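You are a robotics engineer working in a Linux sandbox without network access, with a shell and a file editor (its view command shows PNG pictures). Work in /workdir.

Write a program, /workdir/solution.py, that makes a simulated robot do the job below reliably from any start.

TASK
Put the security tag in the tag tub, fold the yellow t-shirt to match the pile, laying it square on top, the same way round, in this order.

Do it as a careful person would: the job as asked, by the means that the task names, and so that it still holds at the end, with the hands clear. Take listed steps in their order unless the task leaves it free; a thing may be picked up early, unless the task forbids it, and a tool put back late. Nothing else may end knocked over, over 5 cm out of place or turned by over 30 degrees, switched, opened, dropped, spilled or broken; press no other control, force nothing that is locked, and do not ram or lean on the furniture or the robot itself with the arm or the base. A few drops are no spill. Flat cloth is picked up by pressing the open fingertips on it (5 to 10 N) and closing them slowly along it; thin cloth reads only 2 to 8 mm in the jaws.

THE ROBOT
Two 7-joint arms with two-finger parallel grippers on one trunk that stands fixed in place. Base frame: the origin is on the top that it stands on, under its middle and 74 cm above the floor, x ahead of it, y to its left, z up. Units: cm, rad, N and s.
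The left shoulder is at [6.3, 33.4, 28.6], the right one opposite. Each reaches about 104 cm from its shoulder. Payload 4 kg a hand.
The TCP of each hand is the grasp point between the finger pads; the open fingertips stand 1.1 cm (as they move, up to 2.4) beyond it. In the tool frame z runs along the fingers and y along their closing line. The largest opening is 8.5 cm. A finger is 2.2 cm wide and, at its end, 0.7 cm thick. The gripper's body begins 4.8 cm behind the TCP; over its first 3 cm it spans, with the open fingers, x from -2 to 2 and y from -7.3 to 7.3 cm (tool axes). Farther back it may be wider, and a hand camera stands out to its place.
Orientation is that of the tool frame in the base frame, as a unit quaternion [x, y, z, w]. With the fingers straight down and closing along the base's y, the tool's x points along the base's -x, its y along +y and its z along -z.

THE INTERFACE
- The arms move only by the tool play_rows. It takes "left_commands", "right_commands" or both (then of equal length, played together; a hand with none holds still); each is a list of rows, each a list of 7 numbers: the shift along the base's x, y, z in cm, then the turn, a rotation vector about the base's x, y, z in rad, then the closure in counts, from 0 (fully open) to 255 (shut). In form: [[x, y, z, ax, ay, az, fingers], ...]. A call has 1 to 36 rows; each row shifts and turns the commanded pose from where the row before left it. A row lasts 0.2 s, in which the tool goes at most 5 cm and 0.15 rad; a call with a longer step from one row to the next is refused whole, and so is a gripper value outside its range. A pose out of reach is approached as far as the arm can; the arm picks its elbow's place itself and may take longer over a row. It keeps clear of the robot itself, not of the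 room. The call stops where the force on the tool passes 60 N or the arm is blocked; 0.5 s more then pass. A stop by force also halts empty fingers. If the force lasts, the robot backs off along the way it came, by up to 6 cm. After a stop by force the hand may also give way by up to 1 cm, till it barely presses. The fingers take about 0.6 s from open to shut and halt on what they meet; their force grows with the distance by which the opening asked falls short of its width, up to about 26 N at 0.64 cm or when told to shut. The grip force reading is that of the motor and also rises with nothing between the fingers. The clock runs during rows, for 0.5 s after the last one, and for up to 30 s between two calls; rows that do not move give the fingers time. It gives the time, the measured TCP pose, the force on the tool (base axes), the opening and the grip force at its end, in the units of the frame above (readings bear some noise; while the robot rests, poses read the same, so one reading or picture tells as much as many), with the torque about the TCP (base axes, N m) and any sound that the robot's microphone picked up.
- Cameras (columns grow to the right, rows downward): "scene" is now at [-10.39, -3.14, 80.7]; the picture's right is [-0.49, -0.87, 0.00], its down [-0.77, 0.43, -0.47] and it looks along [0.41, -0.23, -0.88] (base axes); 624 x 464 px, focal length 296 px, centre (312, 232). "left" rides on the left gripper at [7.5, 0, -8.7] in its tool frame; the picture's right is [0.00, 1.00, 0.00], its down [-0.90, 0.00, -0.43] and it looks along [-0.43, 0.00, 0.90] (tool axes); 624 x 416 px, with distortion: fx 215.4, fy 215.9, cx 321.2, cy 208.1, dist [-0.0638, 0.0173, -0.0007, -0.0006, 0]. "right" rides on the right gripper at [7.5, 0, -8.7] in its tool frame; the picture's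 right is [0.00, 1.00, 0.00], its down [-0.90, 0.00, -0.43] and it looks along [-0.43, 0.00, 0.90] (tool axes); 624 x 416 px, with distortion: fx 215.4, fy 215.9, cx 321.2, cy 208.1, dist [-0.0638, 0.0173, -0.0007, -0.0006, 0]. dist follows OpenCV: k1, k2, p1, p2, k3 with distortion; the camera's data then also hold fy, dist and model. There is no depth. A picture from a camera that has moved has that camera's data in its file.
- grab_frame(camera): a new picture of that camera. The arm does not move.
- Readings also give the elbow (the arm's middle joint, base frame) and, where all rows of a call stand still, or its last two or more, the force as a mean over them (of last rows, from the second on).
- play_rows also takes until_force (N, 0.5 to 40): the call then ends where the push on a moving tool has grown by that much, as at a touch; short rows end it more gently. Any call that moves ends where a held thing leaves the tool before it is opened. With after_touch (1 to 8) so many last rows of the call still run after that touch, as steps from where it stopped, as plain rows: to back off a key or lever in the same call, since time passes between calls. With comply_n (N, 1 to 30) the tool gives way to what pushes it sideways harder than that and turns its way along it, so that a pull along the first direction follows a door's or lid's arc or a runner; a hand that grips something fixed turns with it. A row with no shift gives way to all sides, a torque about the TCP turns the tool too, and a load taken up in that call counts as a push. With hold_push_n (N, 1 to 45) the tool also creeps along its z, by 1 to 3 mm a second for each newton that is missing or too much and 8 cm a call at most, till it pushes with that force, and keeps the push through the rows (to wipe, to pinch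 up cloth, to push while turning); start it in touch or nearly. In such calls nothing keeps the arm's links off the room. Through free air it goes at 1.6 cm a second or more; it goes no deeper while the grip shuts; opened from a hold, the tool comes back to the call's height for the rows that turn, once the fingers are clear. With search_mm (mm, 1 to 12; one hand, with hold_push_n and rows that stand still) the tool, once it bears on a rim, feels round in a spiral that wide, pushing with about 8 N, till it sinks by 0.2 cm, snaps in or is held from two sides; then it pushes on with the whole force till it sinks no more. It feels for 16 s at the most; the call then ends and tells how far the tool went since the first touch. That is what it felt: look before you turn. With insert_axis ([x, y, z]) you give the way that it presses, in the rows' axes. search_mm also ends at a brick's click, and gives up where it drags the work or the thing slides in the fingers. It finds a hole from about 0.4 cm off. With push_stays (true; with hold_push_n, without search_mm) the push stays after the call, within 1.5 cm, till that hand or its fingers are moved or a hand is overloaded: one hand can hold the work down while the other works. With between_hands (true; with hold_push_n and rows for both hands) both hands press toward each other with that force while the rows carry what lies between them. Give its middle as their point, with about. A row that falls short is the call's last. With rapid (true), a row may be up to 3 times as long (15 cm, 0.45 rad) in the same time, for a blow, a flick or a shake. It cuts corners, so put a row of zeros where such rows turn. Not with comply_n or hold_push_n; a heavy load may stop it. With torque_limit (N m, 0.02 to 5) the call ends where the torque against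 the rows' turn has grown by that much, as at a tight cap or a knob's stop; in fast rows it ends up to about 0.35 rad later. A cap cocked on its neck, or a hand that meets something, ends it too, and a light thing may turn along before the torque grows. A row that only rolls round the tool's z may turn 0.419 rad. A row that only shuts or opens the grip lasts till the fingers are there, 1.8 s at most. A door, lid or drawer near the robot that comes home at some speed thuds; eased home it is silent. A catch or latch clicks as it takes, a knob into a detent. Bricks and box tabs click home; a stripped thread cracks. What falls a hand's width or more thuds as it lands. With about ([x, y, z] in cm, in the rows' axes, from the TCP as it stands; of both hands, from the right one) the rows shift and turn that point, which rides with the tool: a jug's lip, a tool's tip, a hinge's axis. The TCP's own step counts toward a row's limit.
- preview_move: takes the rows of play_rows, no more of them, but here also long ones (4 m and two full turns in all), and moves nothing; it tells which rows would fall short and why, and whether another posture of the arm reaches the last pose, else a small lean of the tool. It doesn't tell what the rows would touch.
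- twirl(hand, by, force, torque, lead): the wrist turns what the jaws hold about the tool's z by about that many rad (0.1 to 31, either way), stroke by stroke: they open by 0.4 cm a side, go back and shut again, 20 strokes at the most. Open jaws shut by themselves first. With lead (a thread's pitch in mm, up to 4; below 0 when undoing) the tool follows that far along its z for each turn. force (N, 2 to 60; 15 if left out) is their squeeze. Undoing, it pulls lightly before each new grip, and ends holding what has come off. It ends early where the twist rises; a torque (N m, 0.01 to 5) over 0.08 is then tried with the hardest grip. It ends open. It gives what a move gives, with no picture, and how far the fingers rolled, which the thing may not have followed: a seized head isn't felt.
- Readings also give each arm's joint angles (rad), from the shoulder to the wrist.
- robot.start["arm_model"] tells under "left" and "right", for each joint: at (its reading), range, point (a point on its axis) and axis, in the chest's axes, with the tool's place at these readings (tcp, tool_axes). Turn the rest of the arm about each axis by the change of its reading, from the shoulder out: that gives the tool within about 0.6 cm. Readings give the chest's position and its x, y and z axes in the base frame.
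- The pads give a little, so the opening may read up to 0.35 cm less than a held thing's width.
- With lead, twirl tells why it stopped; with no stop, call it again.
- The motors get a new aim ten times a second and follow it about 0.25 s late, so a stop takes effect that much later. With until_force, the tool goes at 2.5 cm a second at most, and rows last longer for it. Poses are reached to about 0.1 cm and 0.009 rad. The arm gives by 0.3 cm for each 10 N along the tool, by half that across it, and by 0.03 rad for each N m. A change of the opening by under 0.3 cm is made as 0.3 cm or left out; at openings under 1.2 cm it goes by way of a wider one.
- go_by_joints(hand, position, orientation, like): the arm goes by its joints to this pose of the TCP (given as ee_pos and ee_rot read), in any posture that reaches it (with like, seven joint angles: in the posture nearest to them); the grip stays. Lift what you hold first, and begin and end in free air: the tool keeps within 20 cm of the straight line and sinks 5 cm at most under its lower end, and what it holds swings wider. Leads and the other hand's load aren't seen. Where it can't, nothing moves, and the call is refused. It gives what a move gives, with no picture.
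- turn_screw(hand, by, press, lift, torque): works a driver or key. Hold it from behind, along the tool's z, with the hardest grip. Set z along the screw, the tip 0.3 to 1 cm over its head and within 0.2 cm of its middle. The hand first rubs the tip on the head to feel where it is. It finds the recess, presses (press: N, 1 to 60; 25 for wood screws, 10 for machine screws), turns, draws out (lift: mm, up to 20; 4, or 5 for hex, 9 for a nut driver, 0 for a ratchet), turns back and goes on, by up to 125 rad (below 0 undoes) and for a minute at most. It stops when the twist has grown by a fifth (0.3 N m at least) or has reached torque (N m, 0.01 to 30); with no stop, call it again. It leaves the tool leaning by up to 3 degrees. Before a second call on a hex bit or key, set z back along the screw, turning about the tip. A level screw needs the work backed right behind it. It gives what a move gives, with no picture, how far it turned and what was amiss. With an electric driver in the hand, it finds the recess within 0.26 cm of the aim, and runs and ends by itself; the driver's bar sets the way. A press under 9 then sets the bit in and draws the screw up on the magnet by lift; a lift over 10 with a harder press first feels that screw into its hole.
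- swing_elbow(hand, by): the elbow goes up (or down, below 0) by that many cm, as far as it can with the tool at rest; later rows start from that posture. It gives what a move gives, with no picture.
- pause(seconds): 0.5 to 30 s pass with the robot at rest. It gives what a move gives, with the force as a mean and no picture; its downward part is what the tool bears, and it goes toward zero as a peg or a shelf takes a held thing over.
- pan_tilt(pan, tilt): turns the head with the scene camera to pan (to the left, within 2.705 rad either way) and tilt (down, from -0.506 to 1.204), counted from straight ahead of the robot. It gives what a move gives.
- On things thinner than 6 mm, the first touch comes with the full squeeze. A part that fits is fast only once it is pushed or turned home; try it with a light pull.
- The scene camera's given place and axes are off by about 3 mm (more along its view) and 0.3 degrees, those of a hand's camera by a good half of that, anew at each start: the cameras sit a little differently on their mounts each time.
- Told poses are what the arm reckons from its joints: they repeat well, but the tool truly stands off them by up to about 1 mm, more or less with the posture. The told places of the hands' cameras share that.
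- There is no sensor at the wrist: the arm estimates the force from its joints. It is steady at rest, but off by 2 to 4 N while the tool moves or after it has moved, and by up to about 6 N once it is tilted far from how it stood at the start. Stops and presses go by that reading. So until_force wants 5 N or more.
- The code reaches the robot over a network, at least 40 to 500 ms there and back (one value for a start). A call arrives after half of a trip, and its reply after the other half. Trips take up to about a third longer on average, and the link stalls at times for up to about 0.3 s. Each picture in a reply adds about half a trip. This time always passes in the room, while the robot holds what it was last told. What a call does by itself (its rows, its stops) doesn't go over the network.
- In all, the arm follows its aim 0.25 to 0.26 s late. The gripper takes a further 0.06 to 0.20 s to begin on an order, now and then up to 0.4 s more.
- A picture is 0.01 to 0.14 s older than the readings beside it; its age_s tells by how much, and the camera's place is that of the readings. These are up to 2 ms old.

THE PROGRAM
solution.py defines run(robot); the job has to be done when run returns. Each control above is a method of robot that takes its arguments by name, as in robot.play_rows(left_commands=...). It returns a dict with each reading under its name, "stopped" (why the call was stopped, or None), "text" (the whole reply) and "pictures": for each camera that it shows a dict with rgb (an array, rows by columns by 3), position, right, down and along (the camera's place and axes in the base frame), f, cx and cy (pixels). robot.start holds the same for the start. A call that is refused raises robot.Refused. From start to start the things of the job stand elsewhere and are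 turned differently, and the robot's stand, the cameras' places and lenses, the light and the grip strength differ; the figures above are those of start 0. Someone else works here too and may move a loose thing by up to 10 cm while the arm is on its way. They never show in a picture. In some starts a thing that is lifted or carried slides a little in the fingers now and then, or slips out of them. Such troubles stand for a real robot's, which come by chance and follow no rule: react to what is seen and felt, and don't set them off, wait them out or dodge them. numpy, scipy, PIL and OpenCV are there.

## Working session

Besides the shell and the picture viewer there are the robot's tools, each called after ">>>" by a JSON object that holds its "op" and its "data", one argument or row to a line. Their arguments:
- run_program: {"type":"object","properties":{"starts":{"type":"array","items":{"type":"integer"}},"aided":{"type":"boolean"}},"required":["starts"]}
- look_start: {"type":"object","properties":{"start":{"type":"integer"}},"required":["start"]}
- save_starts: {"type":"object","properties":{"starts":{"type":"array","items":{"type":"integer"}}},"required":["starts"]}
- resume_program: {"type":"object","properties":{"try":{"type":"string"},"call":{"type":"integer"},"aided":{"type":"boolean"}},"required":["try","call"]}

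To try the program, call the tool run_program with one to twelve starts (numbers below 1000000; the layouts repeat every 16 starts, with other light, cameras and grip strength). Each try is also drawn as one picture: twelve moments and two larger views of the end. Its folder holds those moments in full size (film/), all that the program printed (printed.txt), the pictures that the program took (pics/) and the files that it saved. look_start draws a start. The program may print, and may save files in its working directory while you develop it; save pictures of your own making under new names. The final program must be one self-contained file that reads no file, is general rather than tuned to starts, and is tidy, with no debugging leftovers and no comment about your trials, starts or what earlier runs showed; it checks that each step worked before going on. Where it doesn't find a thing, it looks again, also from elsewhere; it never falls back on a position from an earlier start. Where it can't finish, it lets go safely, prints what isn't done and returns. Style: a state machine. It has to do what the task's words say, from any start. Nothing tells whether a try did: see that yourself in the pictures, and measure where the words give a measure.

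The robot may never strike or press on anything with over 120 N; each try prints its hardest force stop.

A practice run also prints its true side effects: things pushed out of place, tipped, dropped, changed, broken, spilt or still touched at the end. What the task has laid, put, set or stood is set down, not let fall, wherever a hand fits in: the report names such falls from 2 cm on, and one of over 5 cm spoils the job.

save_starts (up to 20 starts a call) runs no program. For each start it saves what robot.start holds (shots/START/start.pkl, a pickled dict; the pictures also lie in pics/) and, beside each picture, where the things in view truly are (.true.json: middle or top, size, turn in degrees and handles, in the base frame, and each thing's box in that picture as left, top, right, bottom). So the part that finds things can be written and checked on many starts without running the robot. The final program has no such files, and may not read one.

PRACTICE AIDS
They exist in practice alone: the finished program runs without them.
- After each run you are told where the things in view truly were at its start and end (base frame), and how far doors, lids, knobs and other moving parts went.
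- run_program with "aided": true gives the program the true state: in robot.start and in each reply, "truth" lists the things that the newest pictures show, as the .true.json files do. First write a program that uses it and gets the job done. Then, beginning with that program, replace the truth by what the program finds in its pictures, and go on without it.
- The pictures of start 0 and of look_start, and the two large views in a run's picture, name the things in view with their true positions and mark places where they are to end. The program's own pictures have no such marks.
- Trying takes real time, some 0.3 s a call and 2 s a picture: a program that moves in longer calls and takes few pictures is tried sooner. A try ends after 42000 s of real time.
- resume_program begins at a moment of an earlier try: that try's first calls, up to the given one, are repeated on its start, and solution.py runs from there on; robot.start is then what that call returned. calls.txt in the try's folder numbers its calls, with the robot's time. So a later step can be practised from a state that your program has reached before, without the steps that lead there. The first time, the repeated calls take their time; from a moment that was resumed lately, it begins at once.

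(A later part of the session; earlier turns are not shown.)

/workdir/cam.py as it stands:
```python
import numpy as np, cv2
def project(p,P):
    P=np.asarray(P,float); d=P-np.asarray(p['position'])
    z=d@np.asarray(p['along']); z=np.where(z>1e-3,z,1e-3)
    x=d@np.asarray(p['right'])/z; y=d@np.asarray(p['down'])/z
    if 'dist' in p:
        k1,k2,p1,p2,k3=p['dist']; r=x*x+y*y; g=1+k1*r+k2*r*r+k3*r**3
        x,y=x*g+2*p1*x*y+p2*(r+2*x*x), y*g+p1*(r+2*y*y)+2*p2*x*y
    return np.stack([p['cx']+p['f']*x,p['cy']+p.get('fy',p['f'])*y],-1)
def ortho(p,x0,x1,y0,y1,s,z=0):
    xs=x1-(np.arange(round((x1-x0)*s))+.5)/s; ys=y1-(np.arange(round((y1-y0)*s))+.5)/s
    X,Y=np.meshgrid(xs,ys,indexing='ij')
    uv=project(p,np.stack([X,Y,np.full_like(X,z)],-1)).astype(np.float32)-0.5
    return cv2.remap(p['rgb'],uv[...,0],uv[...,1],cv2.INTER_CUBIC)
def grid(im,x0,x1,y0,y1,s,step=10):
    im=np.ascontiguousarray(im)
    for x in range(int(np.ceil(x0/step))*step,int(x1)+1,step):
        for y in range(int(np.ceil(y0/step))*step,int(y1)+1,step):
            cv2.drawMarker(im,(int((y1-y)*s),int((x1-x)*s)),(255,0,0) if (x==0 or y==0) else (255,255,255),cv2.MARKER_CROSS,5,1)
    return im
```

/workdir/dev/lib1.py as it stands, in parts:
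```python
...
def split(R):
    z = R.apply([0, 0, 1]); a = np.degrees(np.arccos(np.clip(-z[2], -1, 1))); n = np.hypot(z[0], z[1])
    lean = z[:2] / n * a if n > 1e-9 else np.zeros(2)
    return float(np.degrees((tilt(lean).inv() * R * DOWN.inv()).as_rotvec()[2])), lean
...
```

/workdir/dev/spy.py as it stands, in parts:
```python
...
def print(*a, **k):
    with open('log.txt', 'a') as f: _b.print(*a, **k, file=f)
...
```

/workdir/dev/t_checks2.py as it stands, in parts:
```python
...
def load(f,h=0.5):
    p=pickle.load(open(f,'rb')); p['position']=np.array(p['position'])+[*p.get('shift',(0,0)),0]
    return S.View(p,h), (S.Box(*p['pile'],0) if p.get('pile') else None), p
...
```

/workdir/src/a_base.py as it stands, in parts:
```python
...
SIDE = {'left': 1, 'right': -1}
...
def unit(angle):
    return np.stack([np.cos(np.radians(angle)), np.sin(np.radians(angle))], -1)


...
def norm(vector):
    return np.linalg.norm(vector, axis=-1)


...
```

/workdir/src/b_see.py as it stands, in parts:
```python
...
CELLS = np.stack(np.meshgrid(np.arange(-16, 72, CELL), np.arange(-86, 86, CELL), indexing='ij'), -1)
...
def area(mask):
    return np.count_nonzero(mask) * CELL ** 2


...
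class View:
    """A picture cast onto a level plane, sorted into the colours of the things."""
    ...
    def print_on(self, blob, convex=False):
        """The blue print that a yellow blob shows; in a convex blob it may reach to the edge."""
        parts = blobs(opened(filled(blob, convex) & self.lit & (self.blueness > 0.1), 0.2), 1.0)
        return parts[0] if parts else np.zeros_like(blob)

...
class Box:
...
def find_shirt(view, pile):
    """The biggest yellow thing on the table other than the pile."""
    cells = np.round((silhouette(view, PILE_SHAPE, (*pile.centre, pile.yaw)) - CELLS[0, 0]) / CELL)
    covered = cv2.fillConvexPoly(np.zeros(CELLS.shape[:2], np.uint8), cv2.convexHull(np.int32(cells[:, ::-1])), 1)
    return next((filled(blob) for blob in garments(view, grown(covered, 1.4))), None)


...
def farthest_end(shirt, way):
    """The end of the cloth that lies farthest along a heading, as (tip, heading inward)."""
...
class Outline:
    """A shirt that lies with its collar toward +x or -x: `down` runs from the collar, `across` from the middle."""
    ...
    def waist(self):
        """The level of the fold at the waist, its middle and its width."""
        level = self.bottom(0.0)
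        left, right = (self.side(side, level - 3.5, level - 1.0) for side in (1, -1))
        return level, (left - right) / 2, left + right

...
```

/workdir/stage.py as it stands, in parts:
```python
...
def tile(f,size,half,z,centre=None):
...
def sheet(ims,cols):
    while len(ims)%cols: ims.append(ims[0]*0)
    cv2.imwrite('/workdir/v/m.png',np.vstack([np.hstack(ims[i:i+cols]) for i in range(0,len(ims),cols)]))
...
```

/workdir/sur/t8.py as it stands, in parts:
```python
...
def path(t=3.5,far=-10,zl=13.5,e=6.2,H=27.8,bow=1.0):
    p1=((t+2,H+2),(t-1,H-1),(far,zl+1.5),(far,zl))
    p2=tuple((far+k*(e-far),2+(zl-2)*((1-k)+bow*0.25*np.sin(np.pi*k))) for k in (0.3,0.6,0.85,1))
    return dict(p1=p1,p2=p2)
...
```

View /workdir/v/m.png

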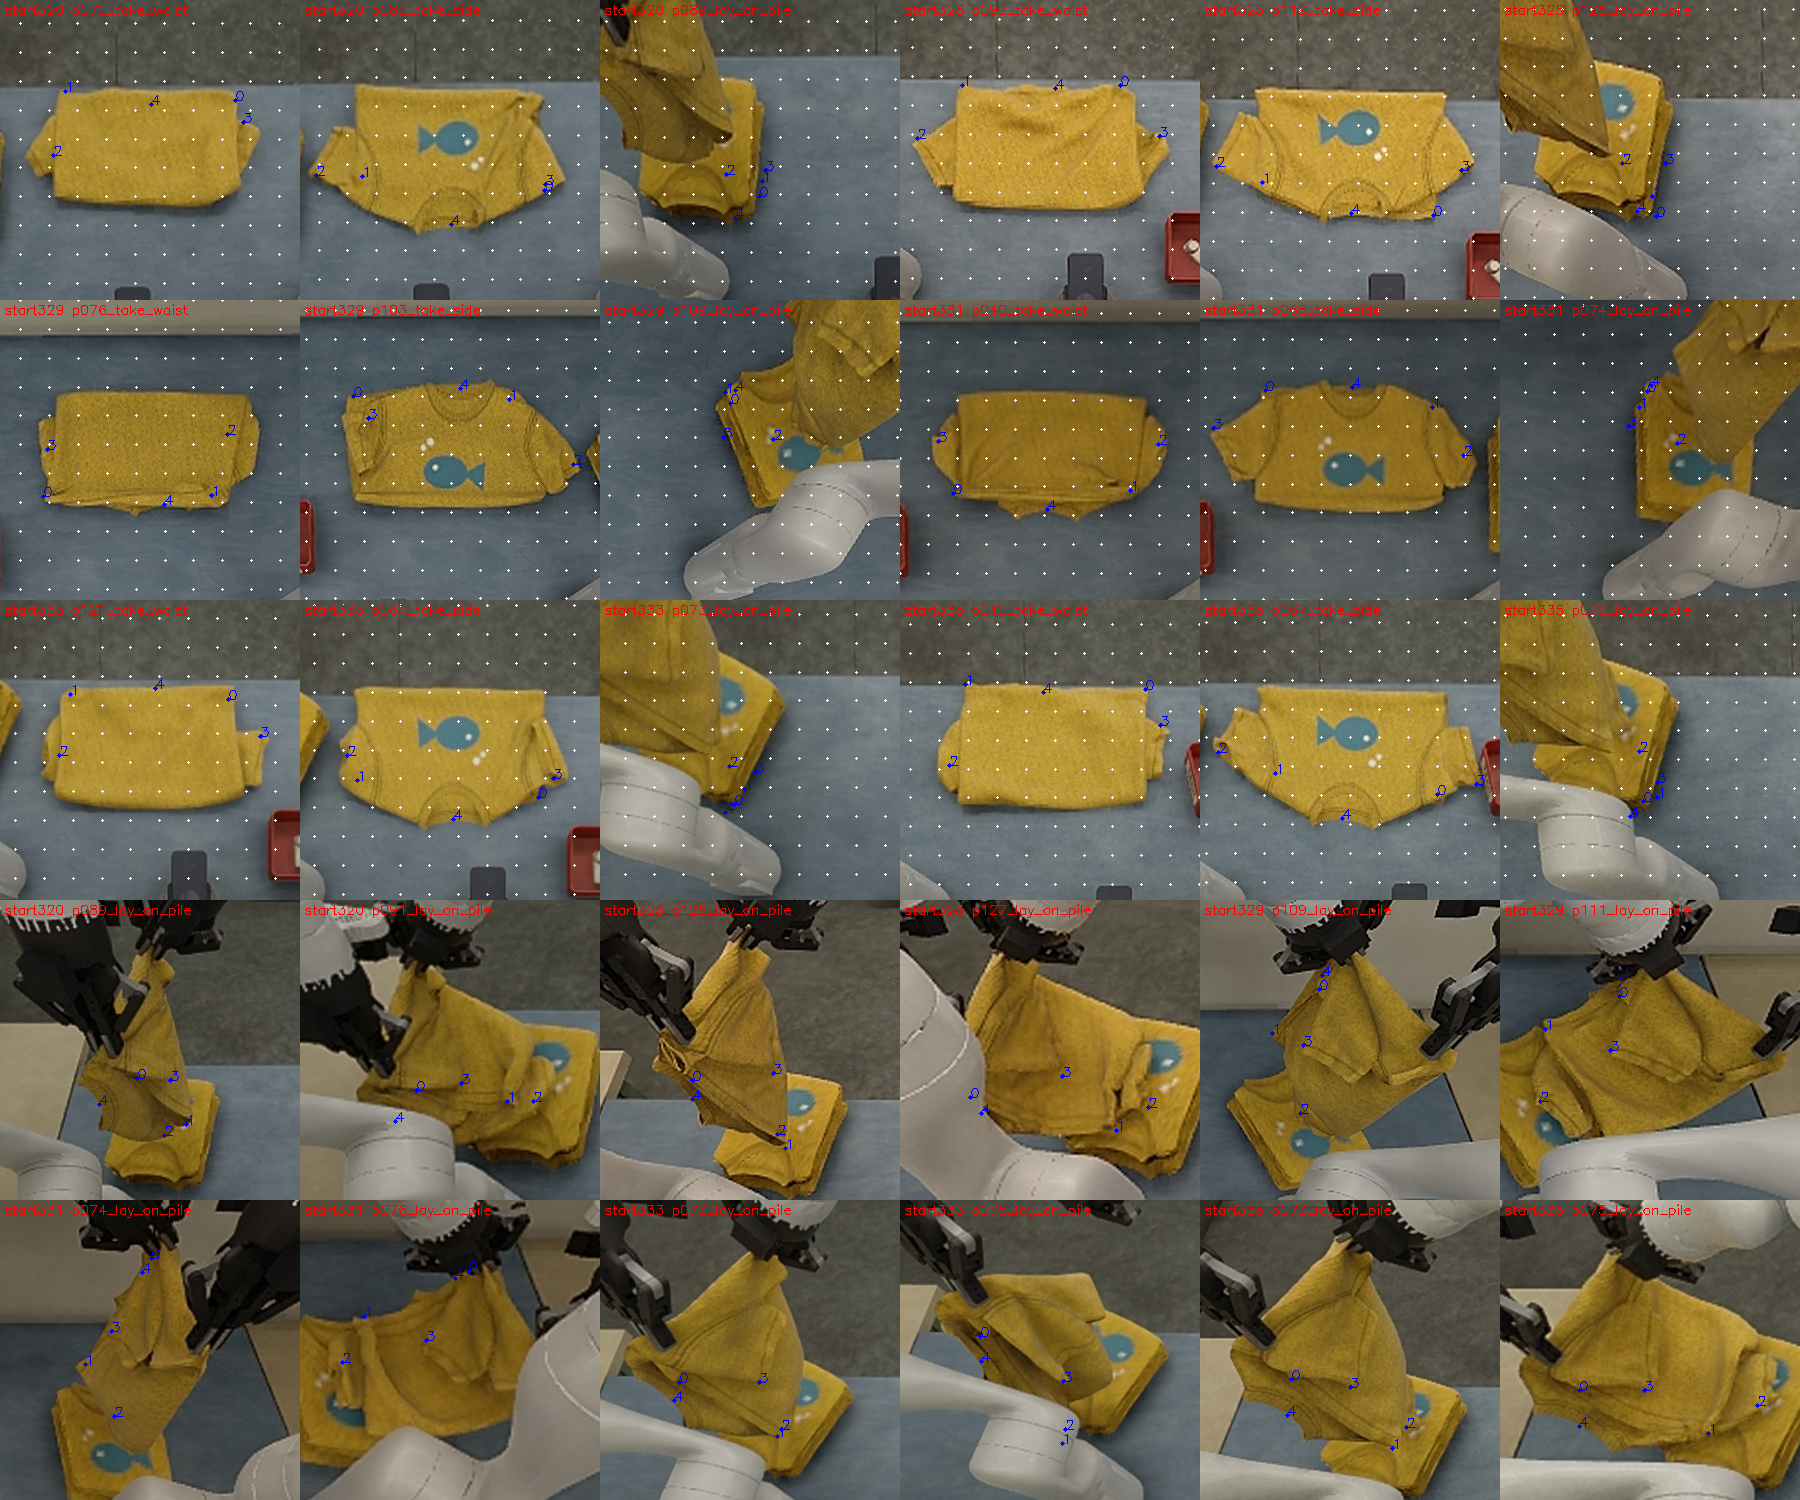

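```bash
cd /workdir; tail -22 runs/019_start329/log.txt | sed 's/ q\[[^]]*\]//g' | cut -c1-260 | head -16; python - <<'E'
import glob,pickle,numpy as np,sys
sys.path.insert(0,'/workdir')
from stage import tile,sheet
ims=[]
for s in (320,321,322,324,325,329,331,333,334,335):
    fs=[f for f in sorted(glob.glob(f'runs/022_start{s}/p*.pkl')) if any(k in f for k in ('take_other_sleeve','take_hem'))]
    for f in fs[1:]:
        ims.append(tile(f,250,36,0.8,np.array([29,0.])))
print(len(ims)); sheet(ims,8)
E
```

```text
      shirt hem [[25.5, 5.3, 44.6], [25.0, -25.7, 44.4]] slv [[23.4, -27.4, 13.6], [26.5, 4.6, 10.0]] neck [22.7, -11.1, 4.1] top 46.2 open 0.13
#37 t=116.0 real=195   l [51.9,3.4,17.1] 90 [22,0] F1 w0.4 n24 r [51.8,-23.6,17.0] 270 [22,0] F2 w0.4 n24
      shirt hem [[51.9, 5.0, 18.1], [52.2, -25.4, 17.7]] slv [[38.0, -26.7, 1.7], [36.0, 8.9, 0.4]] neck [29.4, -11.3, 1.2] top 19.2 open 0.55
#38 t=None real=12 grab_frame scene
      shirt hem [[51.9, 5.0, 18.1], [52.3, -25.4, 17.7]] slv [[38.0, -26.7, 1.7], [36.0, 8.9, 0.4]] neck [29.4, -11.3, 1.2] top 19.2 open 0.54
#39 t=119.8 real=142   l [29.0,3.5,2.1] 90 [0,0] F1 w0.4 n13 r [28.8,-23.6,2.0] 270 [-2,0] F1 w0.4 n13
      shirt hem [[29.4, 5.0, 3.0], [29.6, -25.4, 2.4]] slv [[36.7, -27.3, 1.1], [36.1, 9.3, 0.3]] neck [27.8, -11.2, 0.7] top 4.4 open 0.47
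#40 t=122.1 real=85   l [29.1,3.4,11.2] 90 [0,0] F1 w2.88 n7 r [29.0,-23.6,11.1] 270 [-2,0] F2 w2.88 n7
      shirt hem [[26.7, 4.5, 1.8], [26.0, -24.2, 1.8]] slv [[36.7, -27.3, 1.2], [36.1, 9.3, 0.3]] neck [27.8, -11.2, 0.4] top 4.4 open 0.52
#41 t=127.0 real=14   l [40.2,57.9,28.1] 195 [0,0] F1 w2.88 n20 r [40.1,-58.1,28.0] 165 [0,0] F1 w2.88 n20
== take_waist
#42 t=None real=2 grab_frame scene
#43 t=132.1 real=14   l [47.6,3.5,15.1] 90 [0,0] F1 w4.61 n16 r [47.1,-25.6,15.0] 270 [0,0] F2 w4.43 n16
#44 t=135.5 real=109   l [47.7,3.4,0.4] 90 [0,0] F6 w0.29 n13 r [47.2,-25.6,0.4] 270 [0,0] F7 w0.79 n13
      shirt hem [[28.2, 4.9, 1.4], [27.6, -24.2, 1.8]] slv [[38.1, -27.6, 0.9], [38.1, 10.4, 0.4]] neck [29.2, -11.1, 0.4] top 4.1 open 0.53
== lay_halved
38
```

View /workdir/v/m.png

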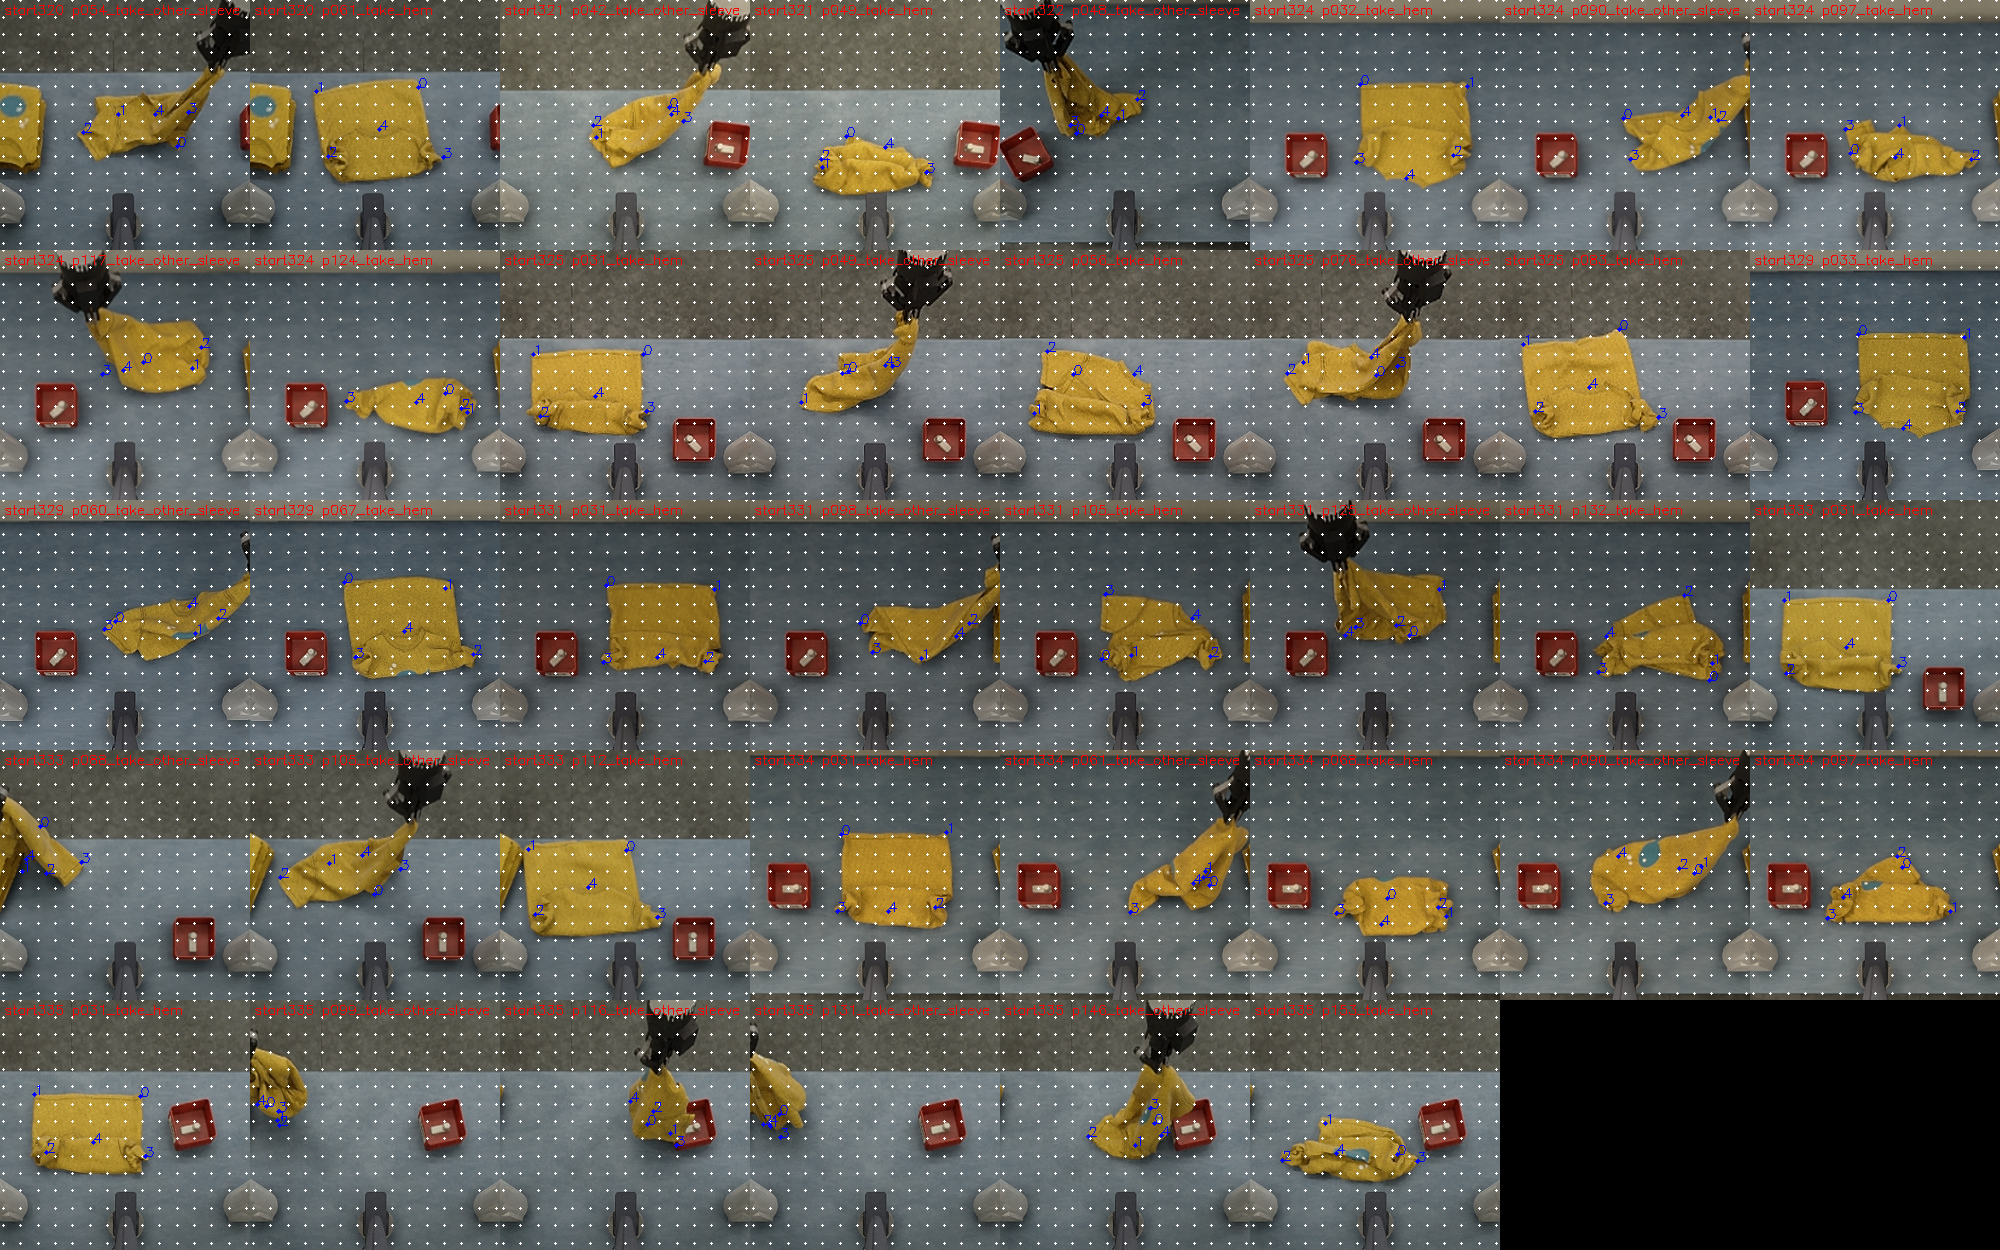

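```bash
cd /workdir; tail -6 runs/019_start329/log.txt | sed 's/ q\[[^]]*\]//g' | cut -c1-400; grep -l "left the tool" runs/*/log.txt runs/*/printed.txt 2>/dev/null; grep -h "left the tool" runs/*/log.txt | cut -c1-300; ls runs | sed 's/_.*//' | uniq -c | tr '\n' ' '; python - <<'E'
import pickle,glob
p=pickle.load(open(sorted(glob.glob('runs/022_start331/p*_take_hem.pkl'))[0],'rb'))
print([t for t in p['truth'] if 'own_corners' in t])
E
grep -h "TEXT" runs/0[12]*/log.txt | sed 's/[0-9.]\+/N/g' | cut -c1-170 | sort | uniq -c | sort -rn | head -12
```

```text
#45 t=136.9 real=65   l [45.7,4.6,8.3] 90 [0,0] F1 w0.29 n12 ERR20.0 r [45.5,-24.7,8.1] 270 [0,0] F1 w0.0 n12 ERR20.2
      TEXT stopped in row 4 (right hand): the held thing left the tool; the commanded pose is now the measured one left joints allow a turn about the tool's z of: [2.967, -4.887] | right joints allow a turn about the tool's z of: [5.585, -2.793] | stopped in row 4 (right hand): the held thing left the tool; the commanded pose is now the measured one
      shirt hem [[28.2, 6.6, 1.2], [28.9, -22.4, 1.8]] slv [[39.5, -26.4, 0.7], [39.2, 12.3, 0.1]] neck [30.0, -9.3, 0.4] top 9.3 open 0.51
lay_halved: stopped in row 4 (right hand): the held thing left the tool; the commanded pose is now the measured one
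#46 t=None real=10 grab_frame scene
STOPPED
runs/008_start142/log.txt
runs/008_start174/log.txt
runs/008_start94/log.txt
runs/012_start108/log.txt
runs/015_start1/log.txt
runs/015_start6/log.txt
runs/015_start9/log.txt
runs/016_start11/log.txt
runs/016_start12/log.txt
runs/016_start13/log.txt
runs/016_start15/log.txt
runs/016_start7/log.txt
runs/016_start9/log.txt
runs/019_start329/log.txt
STOPPED  stopped in row 17 (left hand): the held thing left the tool; the commanded pose is now the measured one
STOPPED  stopped in row 18 (left hand): the held thing left the tool; the commanded pose is now the measured one
STOPPED  stopped in row 13 (left hand): the held thing left the tool; the commanded pose is now the measured one
STOPPED  stopped in row 13 (right hand): the held thing left the tool; the commanded pose is now the measured one
      TEXT stopped in row 2 (left hand): the held thing left the tool; the commanded pose is now the measured one left joints allow a turn about the tool's z of: [6.283, -3.142] | stopped in row 2 (left hand): the held thing left the tool; the commanded pose is now the measured one
fetch_pile: stopped in row 2 (left hand): the held thing left the tool; the commanded pose is now the measured one
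      TEXT stopped in row 2 (left hand): the held thing left the tool; the commanded pose is now the measured one left joints allow a turn about the tool's z of: [3.491, -6.109] | stopped in row 2 (left hand): the held thing left the tool; the commanded pose is now the measured one
fetch_pile: stopped in row 2 (left hand): the held thing left the tool; the commanded pose is now the measured one
      TEXT stopped in row 13 (left hand): the held thing left the tool; the commanded pose is now the measured one left joints allow a turn about the tool's z of: [2.618, -3.491] | right joints allow a turn about the tool's z of: [1.92, -4.363] | stopped in row 13 (left hand): the held thing left th
putting down: stopped in row 13 (left hand): the held thing left the tool; the commanded pose is now the measured one
      TEXT stopped in row 1 (right hand): the held thing left the tool; the commanded pose is now the measured one right joints allow a turn about the tool's z of: [5.411, -3.491] | stopped in row 1 (right hand): the held thing left the tool; the commanded pose is now the measured one
      TEXT stopped in row 1 (left hand): the held thing left the tool; the commanded pose is now the measured one left joints allow a turn about the tool's z of: [3.142, -5.585] | stopped in row 1 (left hand): the held thing left the tool; the commanded pose is now the measured one
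      TEXT stopped in row 1 (left hand): the held thing left the tool; the commanded pose is now the measured one left joints allow a turn about the tool's z of: [2.967, -5.76] | stopped in row 1 (left hand): the held thing left the tool; the commanded pose is now the measured one
      TEXT stopped in row 1 (left hand): the held thing left the tool; the commanded pose is now the measured one left joints allow a turn about the tool's z of: [2.967, -5.76] | stopped in row 1 (left hand): the held thing left the tool; the commanded pose is now the measured one
      TEXT stopped in row 1 (left hand): the held thing left the tool; the commanded pose is now the measured one left joints allow a turn about the tool's z of: [3.142, -5.061] | stopped in row 1 (left hand): the held thing left the tool; the commanded pose is now the measured one
      TEXT stopped in row 1 (left hand): the held thing left the tool; the commanded pose is now the measured one left joints allow a turn about the tool's z of: [2.967, -5.934] | stopped in row 1 (left hand): the held thing left the tool; the commanded pose is now the measured one
      TEXT stopped in row 1 (right hand): the held thing left the tool; the commanded pose is now the measured one right joints allow a turn about the tool's z of: [2.967, -2.967] | stopped in row 1 (right hand): the held thing left the tool; the commanded pose is now the measured one
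      TEXT stopped in row 4 (right hand): the held thing left the tool; the commanded pose is now the measured one left joints allow a turn about the tool's z of: [2.967, -4.887] | right joints allow a turn about the tool's z of: [5.585, -2.793] | stopped in row 4 (right hand): the held thing left t
lay_halved: stopped in row 4 (right hand): the held thing left the tool; the commanded pose is now the measured one
      1 002       1 003       1 004       1 005       6 006      12 008      12 010      12 012       1 013      12 014      12 015      12 016      12 017      12 019       1 020       1 021      12 022 [{'name': 'yellow t-shirt', 'centre': [24.9, -10.9, 1.3], 'corners': [[15.4, -25.0, 1.9], [40.0, -25.9, 0.9], [40.5, 5.2, 0.2], [18.9, 6.8, 2.7]], 'top_z': 5.4, 'own_corners': [[40.5, 5.2, 0.2], [39.1, -25.7, 0.4], [18.4, -23.2, 2.8], [18.1, 6.1, 2.4]], 'lies_open': 0.52, 'neck': [19.6, -9.3, 0.4]}]
     23       TEXT stopped in row N (left hand): the force on the tool changed by as much as was asked; the commanded pose now lies on the row's line, as far along as the tool go
     22       TEXT None left joints allow a turn about the tool's z of: [N, -N] | right joints allow a turn about the tool's z of: [N, -N]
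     18       TEXT None left hand out of reach, approached as far as the arm can: row N (row N: joint N at its end (N is at the shoulder); short by N cm and N rad) | left joints 
     13       TEXT stopped in row N (right hand): the force on the tool changed by as much as was asked; the commanded pose now lies on the row's line, as far along as the tool g
     10       TEXT None right hand out of reach, approached as far as the arm can: row N (row N: the arm would meet the other arm; short by N cm and N rad) | right joints allow a
      8       TEXT stopped in row N (left hand): the held thing left the tool; the commanded pose is now the measured one left joints allow a turn about the tool's z of: [N, -N] 
      7       TEXT None left hand out of reach, approached as far as the arm can: row N (row N: the arm would meet the robot's body; short by N cm and N rad) | left joints allow 
      6       TEXT None right joints allow a turn about the tool's z of: [N, -N]
      4       TEXT None right hand out of reach, approached as far as the arm can: row N (row N: joint N at its end (N is at the shoulder); short by N cm and N rad) | right joint
      4       TEXT None left hand out of reach, approached as far as the arm can: row N (row N: the arm would meet the other arm; short by N cm and N rad) | left joints allow a t
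      3       TEXT stopped in row N (left hand): the force on the tool passed its limit at N N (the readings are from after the stop) (hand on the other arm); the commanded pose 
      3       TEXT None right hand out of reach, approached as far as the arm can: row N (row N: the arm can't take that pose from this posture; short by N cm and N rad) | left j
```

```bash
cd /workdir; grep -n -m2 -B3 -A1 "drag_out: a hand" runs/022_start327/log.txt | grep -v shirt | cut -c1-330 | head -5; echo; grep -B7 -m1 "^take_other_sleeve: stopped" runs/022_start333/log.txt | grep -v "shirt" | cut -c1-250; echo; grep -B6 -m1 "^take_waist: stopped" runs/022_start324/log.txt | grep -v shirt | cut -c1-300; echo; grep -h -A1 "^== spread" runs/022_start3{24,31,34}/log.txt | grep "^#" | sed 's/ q\[[^]]*\]//g' | cut -c1-170; python - <<'E'
import re,glob,collections
T=collections.defaultdict(list)
for f in glob.glob('/workdir/runs/022_*/log.txt'):
    st=None; acc=0
    for l in open(f):
        if l.startswith('== '):
            if st: T[st].append(acc)
            st=l[3:].strip(); acc=0
        m=re.search(r'real=(\d+)',l)
        if m: acc+=int(m[1])
print({k:(len(v),round(sum(v)/len(v))) for k,v in T.items()})
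E
nproc
```

```text
98-#49 t=149.2 real=123   r [30.8,21.3,48.7] 270 [9,21] F1 w0.6 q[0.8,0.6,-1.0,0.7,0.7,1.7,0.2] n17 ERR3.4
99-      TEXT None right hand out of reach, approached as far as the arm can: row 12 (row 12: the arm would meet the other arm; short by 3.5 cm and 0.052 rad) | right joints allow a turn about the tool's z of: [3.316, 0.0]
101:drag_out: a hand stopped 3.6 cm short
102-== regather
--

#88 t=None real=8 grab_frame scene
#89 t=247.5 real=167   r [31.4,14.3,15.3] 271 [-1,1] F7 w4.88 q[0.6,0.8,-1.0,1.4,0.7,1.3,0.0] n17
#90 t=248.7 real=45   r [31.4,16.6,11.8] 272 [0,9] F2 w4.88 q[0.5,0.9,-1.0,1.5,0.8,1.0,-0.0] n13 ERR11.5
      TEXT stopped in row 3 (left hand): the force on the tool passed its limit at 79 N (the readings are from after the stop) (hand on the other arm); the commanded pose is now the measured one right joints allow a turn about the tool's z of: [4.363
take_other_sleeve: stopped in row 3 (left hand): the force on the tool passed its limit at 79 N (the readings are from after the stop) (hand on the other arm); the commanded pose is now the measured one

== take_waist
#133 t=None real=2 grab_frame scene
#134 t=417.7 real=12   l [49.2,3.6,15.2] 90 [0,0] F1 w4.46 q[0.1,0.8,-1.0,1.4,0.7,1.3,0.5] n16 r [53.8,-30.6,15.2] 269 [3,1] F28 w4.55 q[0.1,0.5,0.1,1.7,-0.1,0.9,1.6] n16 ERR1.1
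      TEXT None left joints allow a turn about the tool's z of: [2.967, -4.712] | right joints allow a turn about the tool's z of: [5.411, -2.443]
#135 t=418.9 real=4   l [49.0,3.8,9.2] 90 [-1,1] F5 w4.46 q[0.1,0.9,-0.9,1.5,0.7,1.2,0.4] n13 ERR8.9 r [53.9,-29.7,10.2] 270 [4,1] F2 w4.55 q[0.1,0.6,0.1,1.8,-0.1,0.8,1.6] n13 ERR10.0
      TEXT stopped in row 3 (right hand): the force on the tool passed its limit at 60 N (the readings are from after the stop); the commanded pose is now the measured one left joints allow a turn about the tool's z of: [2.967, -4.712] | right joints allow a turn about the tool's z of: [5.585, -2.44
take_waist: stopped in row 3 (right hand): the force on the tool passed its limit at 60 N (the readings are from after the stop); the commanded pose is now the measured one

#28 t=80.7 real=173   l [42.5,9.6,40.1] 90 [0,0] F0 w0.4 n20 r [42.5,-30.4,33.5] 101 [0,0] F1 w0.36 n20
#93 t=278.0 real=175   l [42.6,9.7,40.1] 90 [0,0] F1 w0.4 n20 r [42.6,-30.4,33.5] 98 [0,0] F2 w0.43 n20
#120 t=370.7 real=143   l [42.7,9.6,33.6] 100 [0,0] F1 w0.33 n20 r [42.7,-30.4,40.2] 270 [0,0] F1 w0.43 n20
#27 t=77.6 real=190   l [42.6,10.0,40.0] 90 [0,0] F3 w0.36 n20 r [42.5,-30.0,33.4] 100 [1,0] F2 w0.28 n20
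#101 t=291.6 real=173   l [42.6,10.2,40.1] 90 [0,0] F3 w0.39 n20 r [42.6,-30.1,33.5] 102 [0,0] F2 w0.45 n20
#128 t=381.2 real=99   l [42.6,10.1,33.6] 100 [0,0] F2 w0.39 n20 r [42.5,-30.1,40.2] 270 [0,0] F1 w0.31 n20
#27 t=76.7 real=186   l [42.5,14.9,40.2] 90 [0,0] F4 w0.43 n20 r [42.6,-25.0,33.5] 100 [0,0] F2 w0.36 n20
#64 t=197.7 real=190   l [42.6,14.8,40.1] 90 [0,0] F3 w0.65 n21 r [42.6,-25.1,33.5] 100 [0,0] F2 w0.67 n21
#93 t=292.9 real=129   l [42.7,15.0,40.1] 90 [0,0] F3 w0.48 n20 r [42.8,-25.2,33.5] 100 [0,0] F4 w0.48 n20
{'survey': (12, 19), 'take_tag': (12, 31), 'place_tag': (12, 34), 'check_tag': (12, 12), 'plan_lane': (12, 20), 'take_sleeve': (56, 99), 'take_other_sleeve': (33, 536), 'spread': (26, 446), 'take_hem': (24, 77), 'lay_flat': (17, 463), 'take_waist': (17, 94), 'lay_halved': (12, 315), 'regather': (21, 192), 'drag_out': (41, 337), 'check_halved': (10, 2), 'fetch_pile': (9, 98), 'take_side': (9, 135), 'lay_on_pile': (9, 738), 'inspect': (7, 14), 'return_pile': (14, 103), 'take_off': (2, 206)}
2
```

```bash
cd /workdir; cat > dev/t_hem.py <<'E'
import sys,glob,pickle,numpy as np
sys.path.insert(0,'/workdir'); import solution as S
def load(f,h=0.5):
    p=pickle.load(open(f,'rb')); p['position']=np.array(p['position'])+[*p.get('shift',(0,0)),0]
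    return S.View(p,h), S.Box(*p['pile'],0), p
rows=[];tails=[]
for run in sys.argv[1:]:
  for f in sorted(glob.glob(f'runs/{run}_*/p*_take_hem.pkl')):
    v,pile,p=load(f); m=S.find_shirt(v,pile); P=S.CELLS[m]
    c={}
    for h in S.HANDS:
        sc=P@(1.0,0.8*S.SIDE[h]); c[h]=P[sc>sc.max()-0.3].mean(0)
    hem=c['left']-c['right']; w=S.norm(hem); al=hem/max(w,1e-3); out=np.array([al[1],-al[0]])
    T=[t for t in p['truth'] if 'own_corners' in t][0]; H=np.array(T['own_corners'])[:2,:2]
    err=max(min(S.norm(H-c[h])) for h in c)
    rel=S.CELLS-(c['left']+c['right'])/2; u=np.abs(rel@al); d=-(rel@out)
    box=(u<w/2)&(d>0)&(d<11); band=d<11
    rows.append((err<3,f'{f[5:8]} {f[14:].split("/")[0]} {f.split("/")[-1][1:4]} err{err:.1f} w{w:.1f} dx{hem[0]:.1f} miss{S.area(box&~m):.0f} extra{S.area(m&band&~box):.0f} a{S.area(m):.0f}'))
  for f in sorted(glob.glob(f'runs/{run}_*/p*_take_other_sleeve.pkl')):
    v,pile,p=load(f); m=S.find_shirt(v,pile); h=min(S.HANDS,key=lambda h:abs(p['tips'][h][2]-22.5))
    if m is None or abs(p['tips'][h][2]-22.5)>1: continue
    tip,_=S.farthest_end(m,-90*S.SIDE[h]); tails.append(f'{f[14:].split("/")[0]}:{f.split("/")[-1][1:4]}={S.norm(tip-p["tips"][h][:2]):.0f}')
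import re
pos=[r[1] for r in rows if r[0]]
for k in ('w','dx','miss','extra',' a'): x=[float(re.search(k+r'(-?[\d.]+)',r)[1]) for r in pos]; print(k,len(x),np.round(np.percentile(x,[0,10,50,90,100]),1))
print(*[r[1] for r in rows if not r[0]],sep='\n'); print(*tails)
E
python dev/t_hem.py 017 019 022
```

```text
w 37 [27.1 28.8 29.8 30.2 30.8]
dx 37 [-3.1 -0.7  0.5  1.5  3.9]
miss 37 [0. 0. 0. 2. 7.]
extra 37 [20.  26.  31.  38.4 53. ]
 a 37 [676.  721.8 788.  843.8 889. ]
022 321 049 err25.5 w30.9 dx4.0 miss42 extra89 a396
022 323 056 err24.2 w33.9 dx-7.1 miss41 extra122 a459
022 323 085 err12.4 w21.9 dx-5.0 miss9 extra91 a591
022 323 112 err29.2 w29.5 dx1.6 miss54 extra91 a362
022 324 097 err23.8 w37.9 dx8.4 miss87 extra56 a402
022 324 124 err27.2 w32.3 dx-1.7 miss45 extra74 a405
022 325 056 err15.9 w24.7 dx3.9 miss6 extra102 a694
022 331 105 err20.0 w21.9 dx2.4 miss4 extra98 a584
022 331 132 err30.2 w21.9 dx-7.3 miss0 extra95 a595
022 334 068 err11.1 w27.0 dx-0.0 miss1 extra76 a456
022 334 097 err20.7 w22.6 dx-10.1 miss4 extra52 a476
022 335 153 err6.5 w21.2 dx3.7 miss0 extra110 a473
0:031=25 1:026=29 11:024=29 12:024=30 13:024=31 14:024=29 15:024=28 2:024=30 4:026=31 5:024=29 7:024=31 9:024=27 320:031=26 321:024=30 322:024=29 323:024=30 324:025=28 325:024=29 327:024=26 329:026=29 331:024=29 333:024=30 334:024=30 335:024=28 320:054=32 321:024=30 321:042=27 322:048=20 323:024=28 323:049=30 323:078=33 323:105=28 324:025=29 324:090=27 324:117=30 325:024=30 325:049=29 325:076=33 327:024=31 329:026=29 329:060=33 331:024=29 331:098=31 331:125=27 333:024=30 333:088=14 333:105=34 334:024=30 334:061=22 334:090=31 335:024=26 335:099=10 335:116=6 335:131=8 335:146=17
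```

```bash
cd /workdir; sed -n 84,110p runs/022_start327/log.txt | grep -v "shirt\|TEXT" | cut -c1-220; grep -h -A1 "^== take_other_sleeve" runs/022_start{325,333,321,335,320}/log.txt | grep "^#" | cut -c1-130
```

```text
FORCED SLIP left
#44 t=135.9 real=95   l [18.0,21.8,27.3] 90 [-24,0] F1 w0.0 q[0.8,-0.0,0.4,2.0,-0.2,1.5,1.2] n10
#45 t=None real=8 grab_frame scene
lay_halved: forced slip
== regather
#46 t=138.7 real=70   l [18.0,21.7,27.3] 90 [-24,0] F1 w4.08 q[0.8,-0.0,0.4,2.0,-0.2,1.5,1.2] n6
#47 t=144.0 real=145   l [40.0,58.1,27.9] 195 [0,0] F1 w4.08 q[0.1,0.4,1.1,1.6,-0.4,1.4,0.8] n19
#48 t=146.1 real=65   r [34.0,-2.3,42.2] 270 [0,0] F2 w0.6 q[0.2,0.5,-1.2,1.1,0.4,1.8,0.4] n6
== drag_out
#49 t=149.2 real=123   r [30.8,21.3,48.7] 270 [9,21] F1 w0.6 q[0.8,0.6,-1.0,0.7,0.7,1.7,0.2] n17 ERR3.4
drag_out: a hand stopped 3.6 cm short
== regather
#50 t=151.2 real=85   l [40.0,58.0,28.0] 195 [0,0] F1 w4.08 q[0.1,0.4,1.1,1.6,-0.4,1.4,0.8] n6
#51 t=154.1 real=110   r [34.0,-2.2,42.0] 270 [0,0] F2 w0.6 q[0.2,0.5,-1.2,1.1,0.4,1.8,0.4] n7
== drag_out
#52 t=157.3 real=151   r [30.8,21.3,48.6] 270 [9,21] F1 w0.6 q[0.8,0.6,-1.1,0.7,0.7,1.7,0.2] n17 ERR3.5
#22 t=58.2 real=191   l [29.7,-3.1,48.8] 162 [0,0] F2 w0.36 q[0.8,0.4,-0.3,0.7,0.1,2.1,-0.8] n19 ERR0.9
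#47 t=141.7 real=146   r [30.0,22.7,49.5] 190 [8,22] F1 w0.43 q[1.0,0.5,-0.3,0.6,0.2,1.6,-1.1] n21
#74 t=228.5 real=167   r [30.0,22.8,49.5] 205 [8,22] F1 w0.36 q[1.0,0.5,-0.4,0.6,0.3,1.7,-0.8] n22
#22 t=54.8 real=143   l [29.8,-3.3,49.0] 161 [0,0] F3 w0.36 q[1.0,0.4,-0.0,0.7,0.0,2.0,-0.7] n19 ERR0.7
#86 t=238.9 real=201   l [29.9,-2.9,49.0] 162 [0,0] F3 w0.71 q[1.0,0.4,0.1,0.7,-0.1,2.1,-0.6] n22 ERR1.2
#103 t=291.6 real=164   r [30.0,22.5,49.5] 205 [9,21] F2 w0.48 q[0.9,0.6,-0.9,0.6,0.6,1.7,-0.9] n22
#22 t=61.6 real=160   l [29.9,-12.7,49.6] 190 [6,-10] F2 w0.25 q[1.3,0.4,0.5,0.6,-0.2,1.9,-1.2] n19
#40 t=124.4 real=156   r [30.0,13.3,49.5] 190 [4,12] F1 w0.39 q[1.0,0.4,-0.2,0.6,0.1,1.9,-1.0] n20
#22 t=50.1 real=142   l [30.0,-2.7,49.2] 191 [0,0] F1 w0.3 q[1.0,0.4,-0.0,0.7,0.0,2.0,-1.2] n17
#97 t=262.1 real=159   l [30.0,-2.5,49.1] 176 [0,0] F2 w0.44 q[1.0,0.4,-0.0,0.7,0.0,2.1,-0.9] n21
#114 t=316.6 real=247   r [29.9,23.2,49.5] 220 [10,22] F1 w0.67 q[1.0,0.5,-0.5,0.6,0.3,1.6,-0.6] n21 ERR0.9
#129 t=357.3 real=124   l [30.1,-2.7,49.2] 189 [0,0] F1 w0.37 q[1.0,0.4,0.0,0.7,0.0,2.1,-1.1] n21
#144 t=403.3 real=125   r [30.1,23.3,49.6] 220 [10,22] F2 w0.59 q[1.0,0.5,-0.6,0.6,0.4,1.6,-0.6] n22
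#29 t=69.9 real=179   l [30.1,-15.0,49.6] 175 [8,-12] F3 w0.41 q[1.3,0.4,0.4,0.6,-0.2,1.8,-0.9] n18
#52 t=143.6 real=151   r [30.2,11.0,49.6] 190 [6,8] F3 w0.43 q[1.0,0.4,-0.2,0.6,0.2,1.9,-1.0] n21
```

```bash
cd /workdir; cat > dev/t_neck.py <<'E'
import sys,glob,pickle,numpy as np
sys.path.insert(0,'/workdir'); import solution as S
def load(f,h=0.5):
    p=pickle.load(open(f,'rb')); p['position']=np.array(p['position'])+[*p.get('shift',(0,0)),0]
    return S.View(p,h), S.Box(*p['pile'],0), p
for run in sys.argv[1:]:
  for f in sorted(glob.glob(f'runs/{run}_*/p*_take_side.pkl')):
    v,pile,p=load(f); m=S.find_shirt(v,pile); col=np.sign(S.unit(pile.yaw)[0]); o=S.Outline(m,col); L,mid,w=o.waist()
    T=[t for t in p['truth'] if 'own_corners' in t][0]; true=T['neck'][1]-o.middle-mid
    hs=[]
    for side in (1,-1):
        sel=(side*(o.across-mid)>2)&(side*(o.across-mid)<9); d=o.down[sel]-0.15*side*(o.across[sel]-mid)
        hs.append(o.across[sel][d<d.min()+0.3].mean()-mid)
    mk=v.print_on(m); pr=S.CELLS[mk].mean(0)[1]-o.middle-mid if mk.any() else 0
    print(f'{f[5:8]} {f[14:].split("/")[0]:4s} {"AB"[int(col>0)]} true {true:5.1f} horns {np.mean(hs):5.1f} sep {hs[0]-hs[1]:4.1f} print {pr*col:5.1f} L {L:.1f} w {w:.1f}')
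E
python dev/t_neck.py 017 019 022
```

```text
017 0    A true   0.7 horns   0.8 sep 10.2 print  -0.1 L 24.0 w 32.2
017 1    A true   0.4 horns   0.6 sep 10.6 print  -0.6 L 24.2 w 31.2
017 11   B true  -2.5 horns   0.3 sep 13.6 print  -0.5 L 25.8 w 31.4
017 12   A true   0.2 horns   1.1 sep 11.2 print  -0.1 L 23.6 w 32.6
017 13   A true   0.4 horns   0.1 sep 10.4 print   0.1 L 24.6 w 32.2
017 14   B true  -0.8 horns  -0.8 sep 10.8 print  -0.5 L 23.4 w 30.8
017 15   A true   1.4 horns   1.2 sep 10.3 print  -0.1 L 24.2 w 32.2
017 2    B true  -1.5 horns  -1.7 sep 12.7 print   0.9 L 25.4 w 30.0
017 4    B true   1.1 horns   1.0 sep 10.6 print   0.4 L 23.2 w 32.2
017 5    A true  -0.2 horns   0.2 sep 11.3 print   0.9 L 23.4 w 32.0
017 7    A true  -0.0 horns  -0.2 sep 10.6 print   0.2 L 23.8 w 31.8
017 9    B true   1.2 horns  -0.7 sep  8.8 print   0.0 L 23.4 w 29.8
019 320  A true  -0.4 horns  -0.8 sep 12.3 print   0.2 L 22.0 w 32.6
019 321  A true  -0.5 horns  -0.9 sep 10.4 print   1.6 L 21.8 w 33.4
019 322  B true  -1.1 horns  -1.1 sep 11.8 print  -0.1 L 22.0 w 32.6
019 323  B true   0.2 horns  -0.5 sep 13.0 print   0.1 L 21.2 w 32.6
019 324  B true  -0.8 horns  -0.4 sep 12.0 print  -0.2 L 21.8 w 32.2
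019 325  A true   0.6 horns   0.6 sep 10.7 print   1.1 L 23.8 w 34.4
019 327  A true   0.6 horns   0.3 sep 10.2 print   0.3 L 22.4 w 32.0
019 331  B true   0.2 horns   0.2 sep 11.3 print   0.1 L 21.4 w 32.6
019 333  A true  -0.4 horns  -0.4 sep 10.2 print   0.1 L 24.2 w 30.8
019 334  B true  -0.1 horns  -0.4 sep 12.0 print  -0.2 L 21.6 w 32.2
019 335  A true   0.4 horns   0.3 sep 10.1 print  -0.3 L 22.2 w 31.8
022 320  A true  -0.5 horns   0.3 sep  9.2 print   0.7 L 23.8 w 32.0
022 323  B true  16.2 horns  -1.7 sep 14.0 print   0.0 L 19.6 w 34.6
022 324  B true   0.3 horns   0.3 sep 11.3 print   0.1 L 21.8 w 32.0
022 325  A true  -0.0 horns  -1.6 sep 12.9 print   0.4 L 22.0 w 32.4
022 329  B true  -0.9 horns  -0.1 sep 11.9 print   0.7 L 21.0 w 35.4
022 331  B true  -0.6 horns  -0.9 sep 12.4 print  -0.1 L 22.0 w 32.6
022 333  A true  -0.6 horns  -0.8 sep 10.4 print   0.3 L 23.8 w 32.6
022 333  A true  -1.2 horns  -1.1 sep 10.2 print   0.3 L 22.4 w 32.0
022 335  A true   1.9 horns   1.6 sep 10.4 print  -0.6 L 23.0 w 32.2
```

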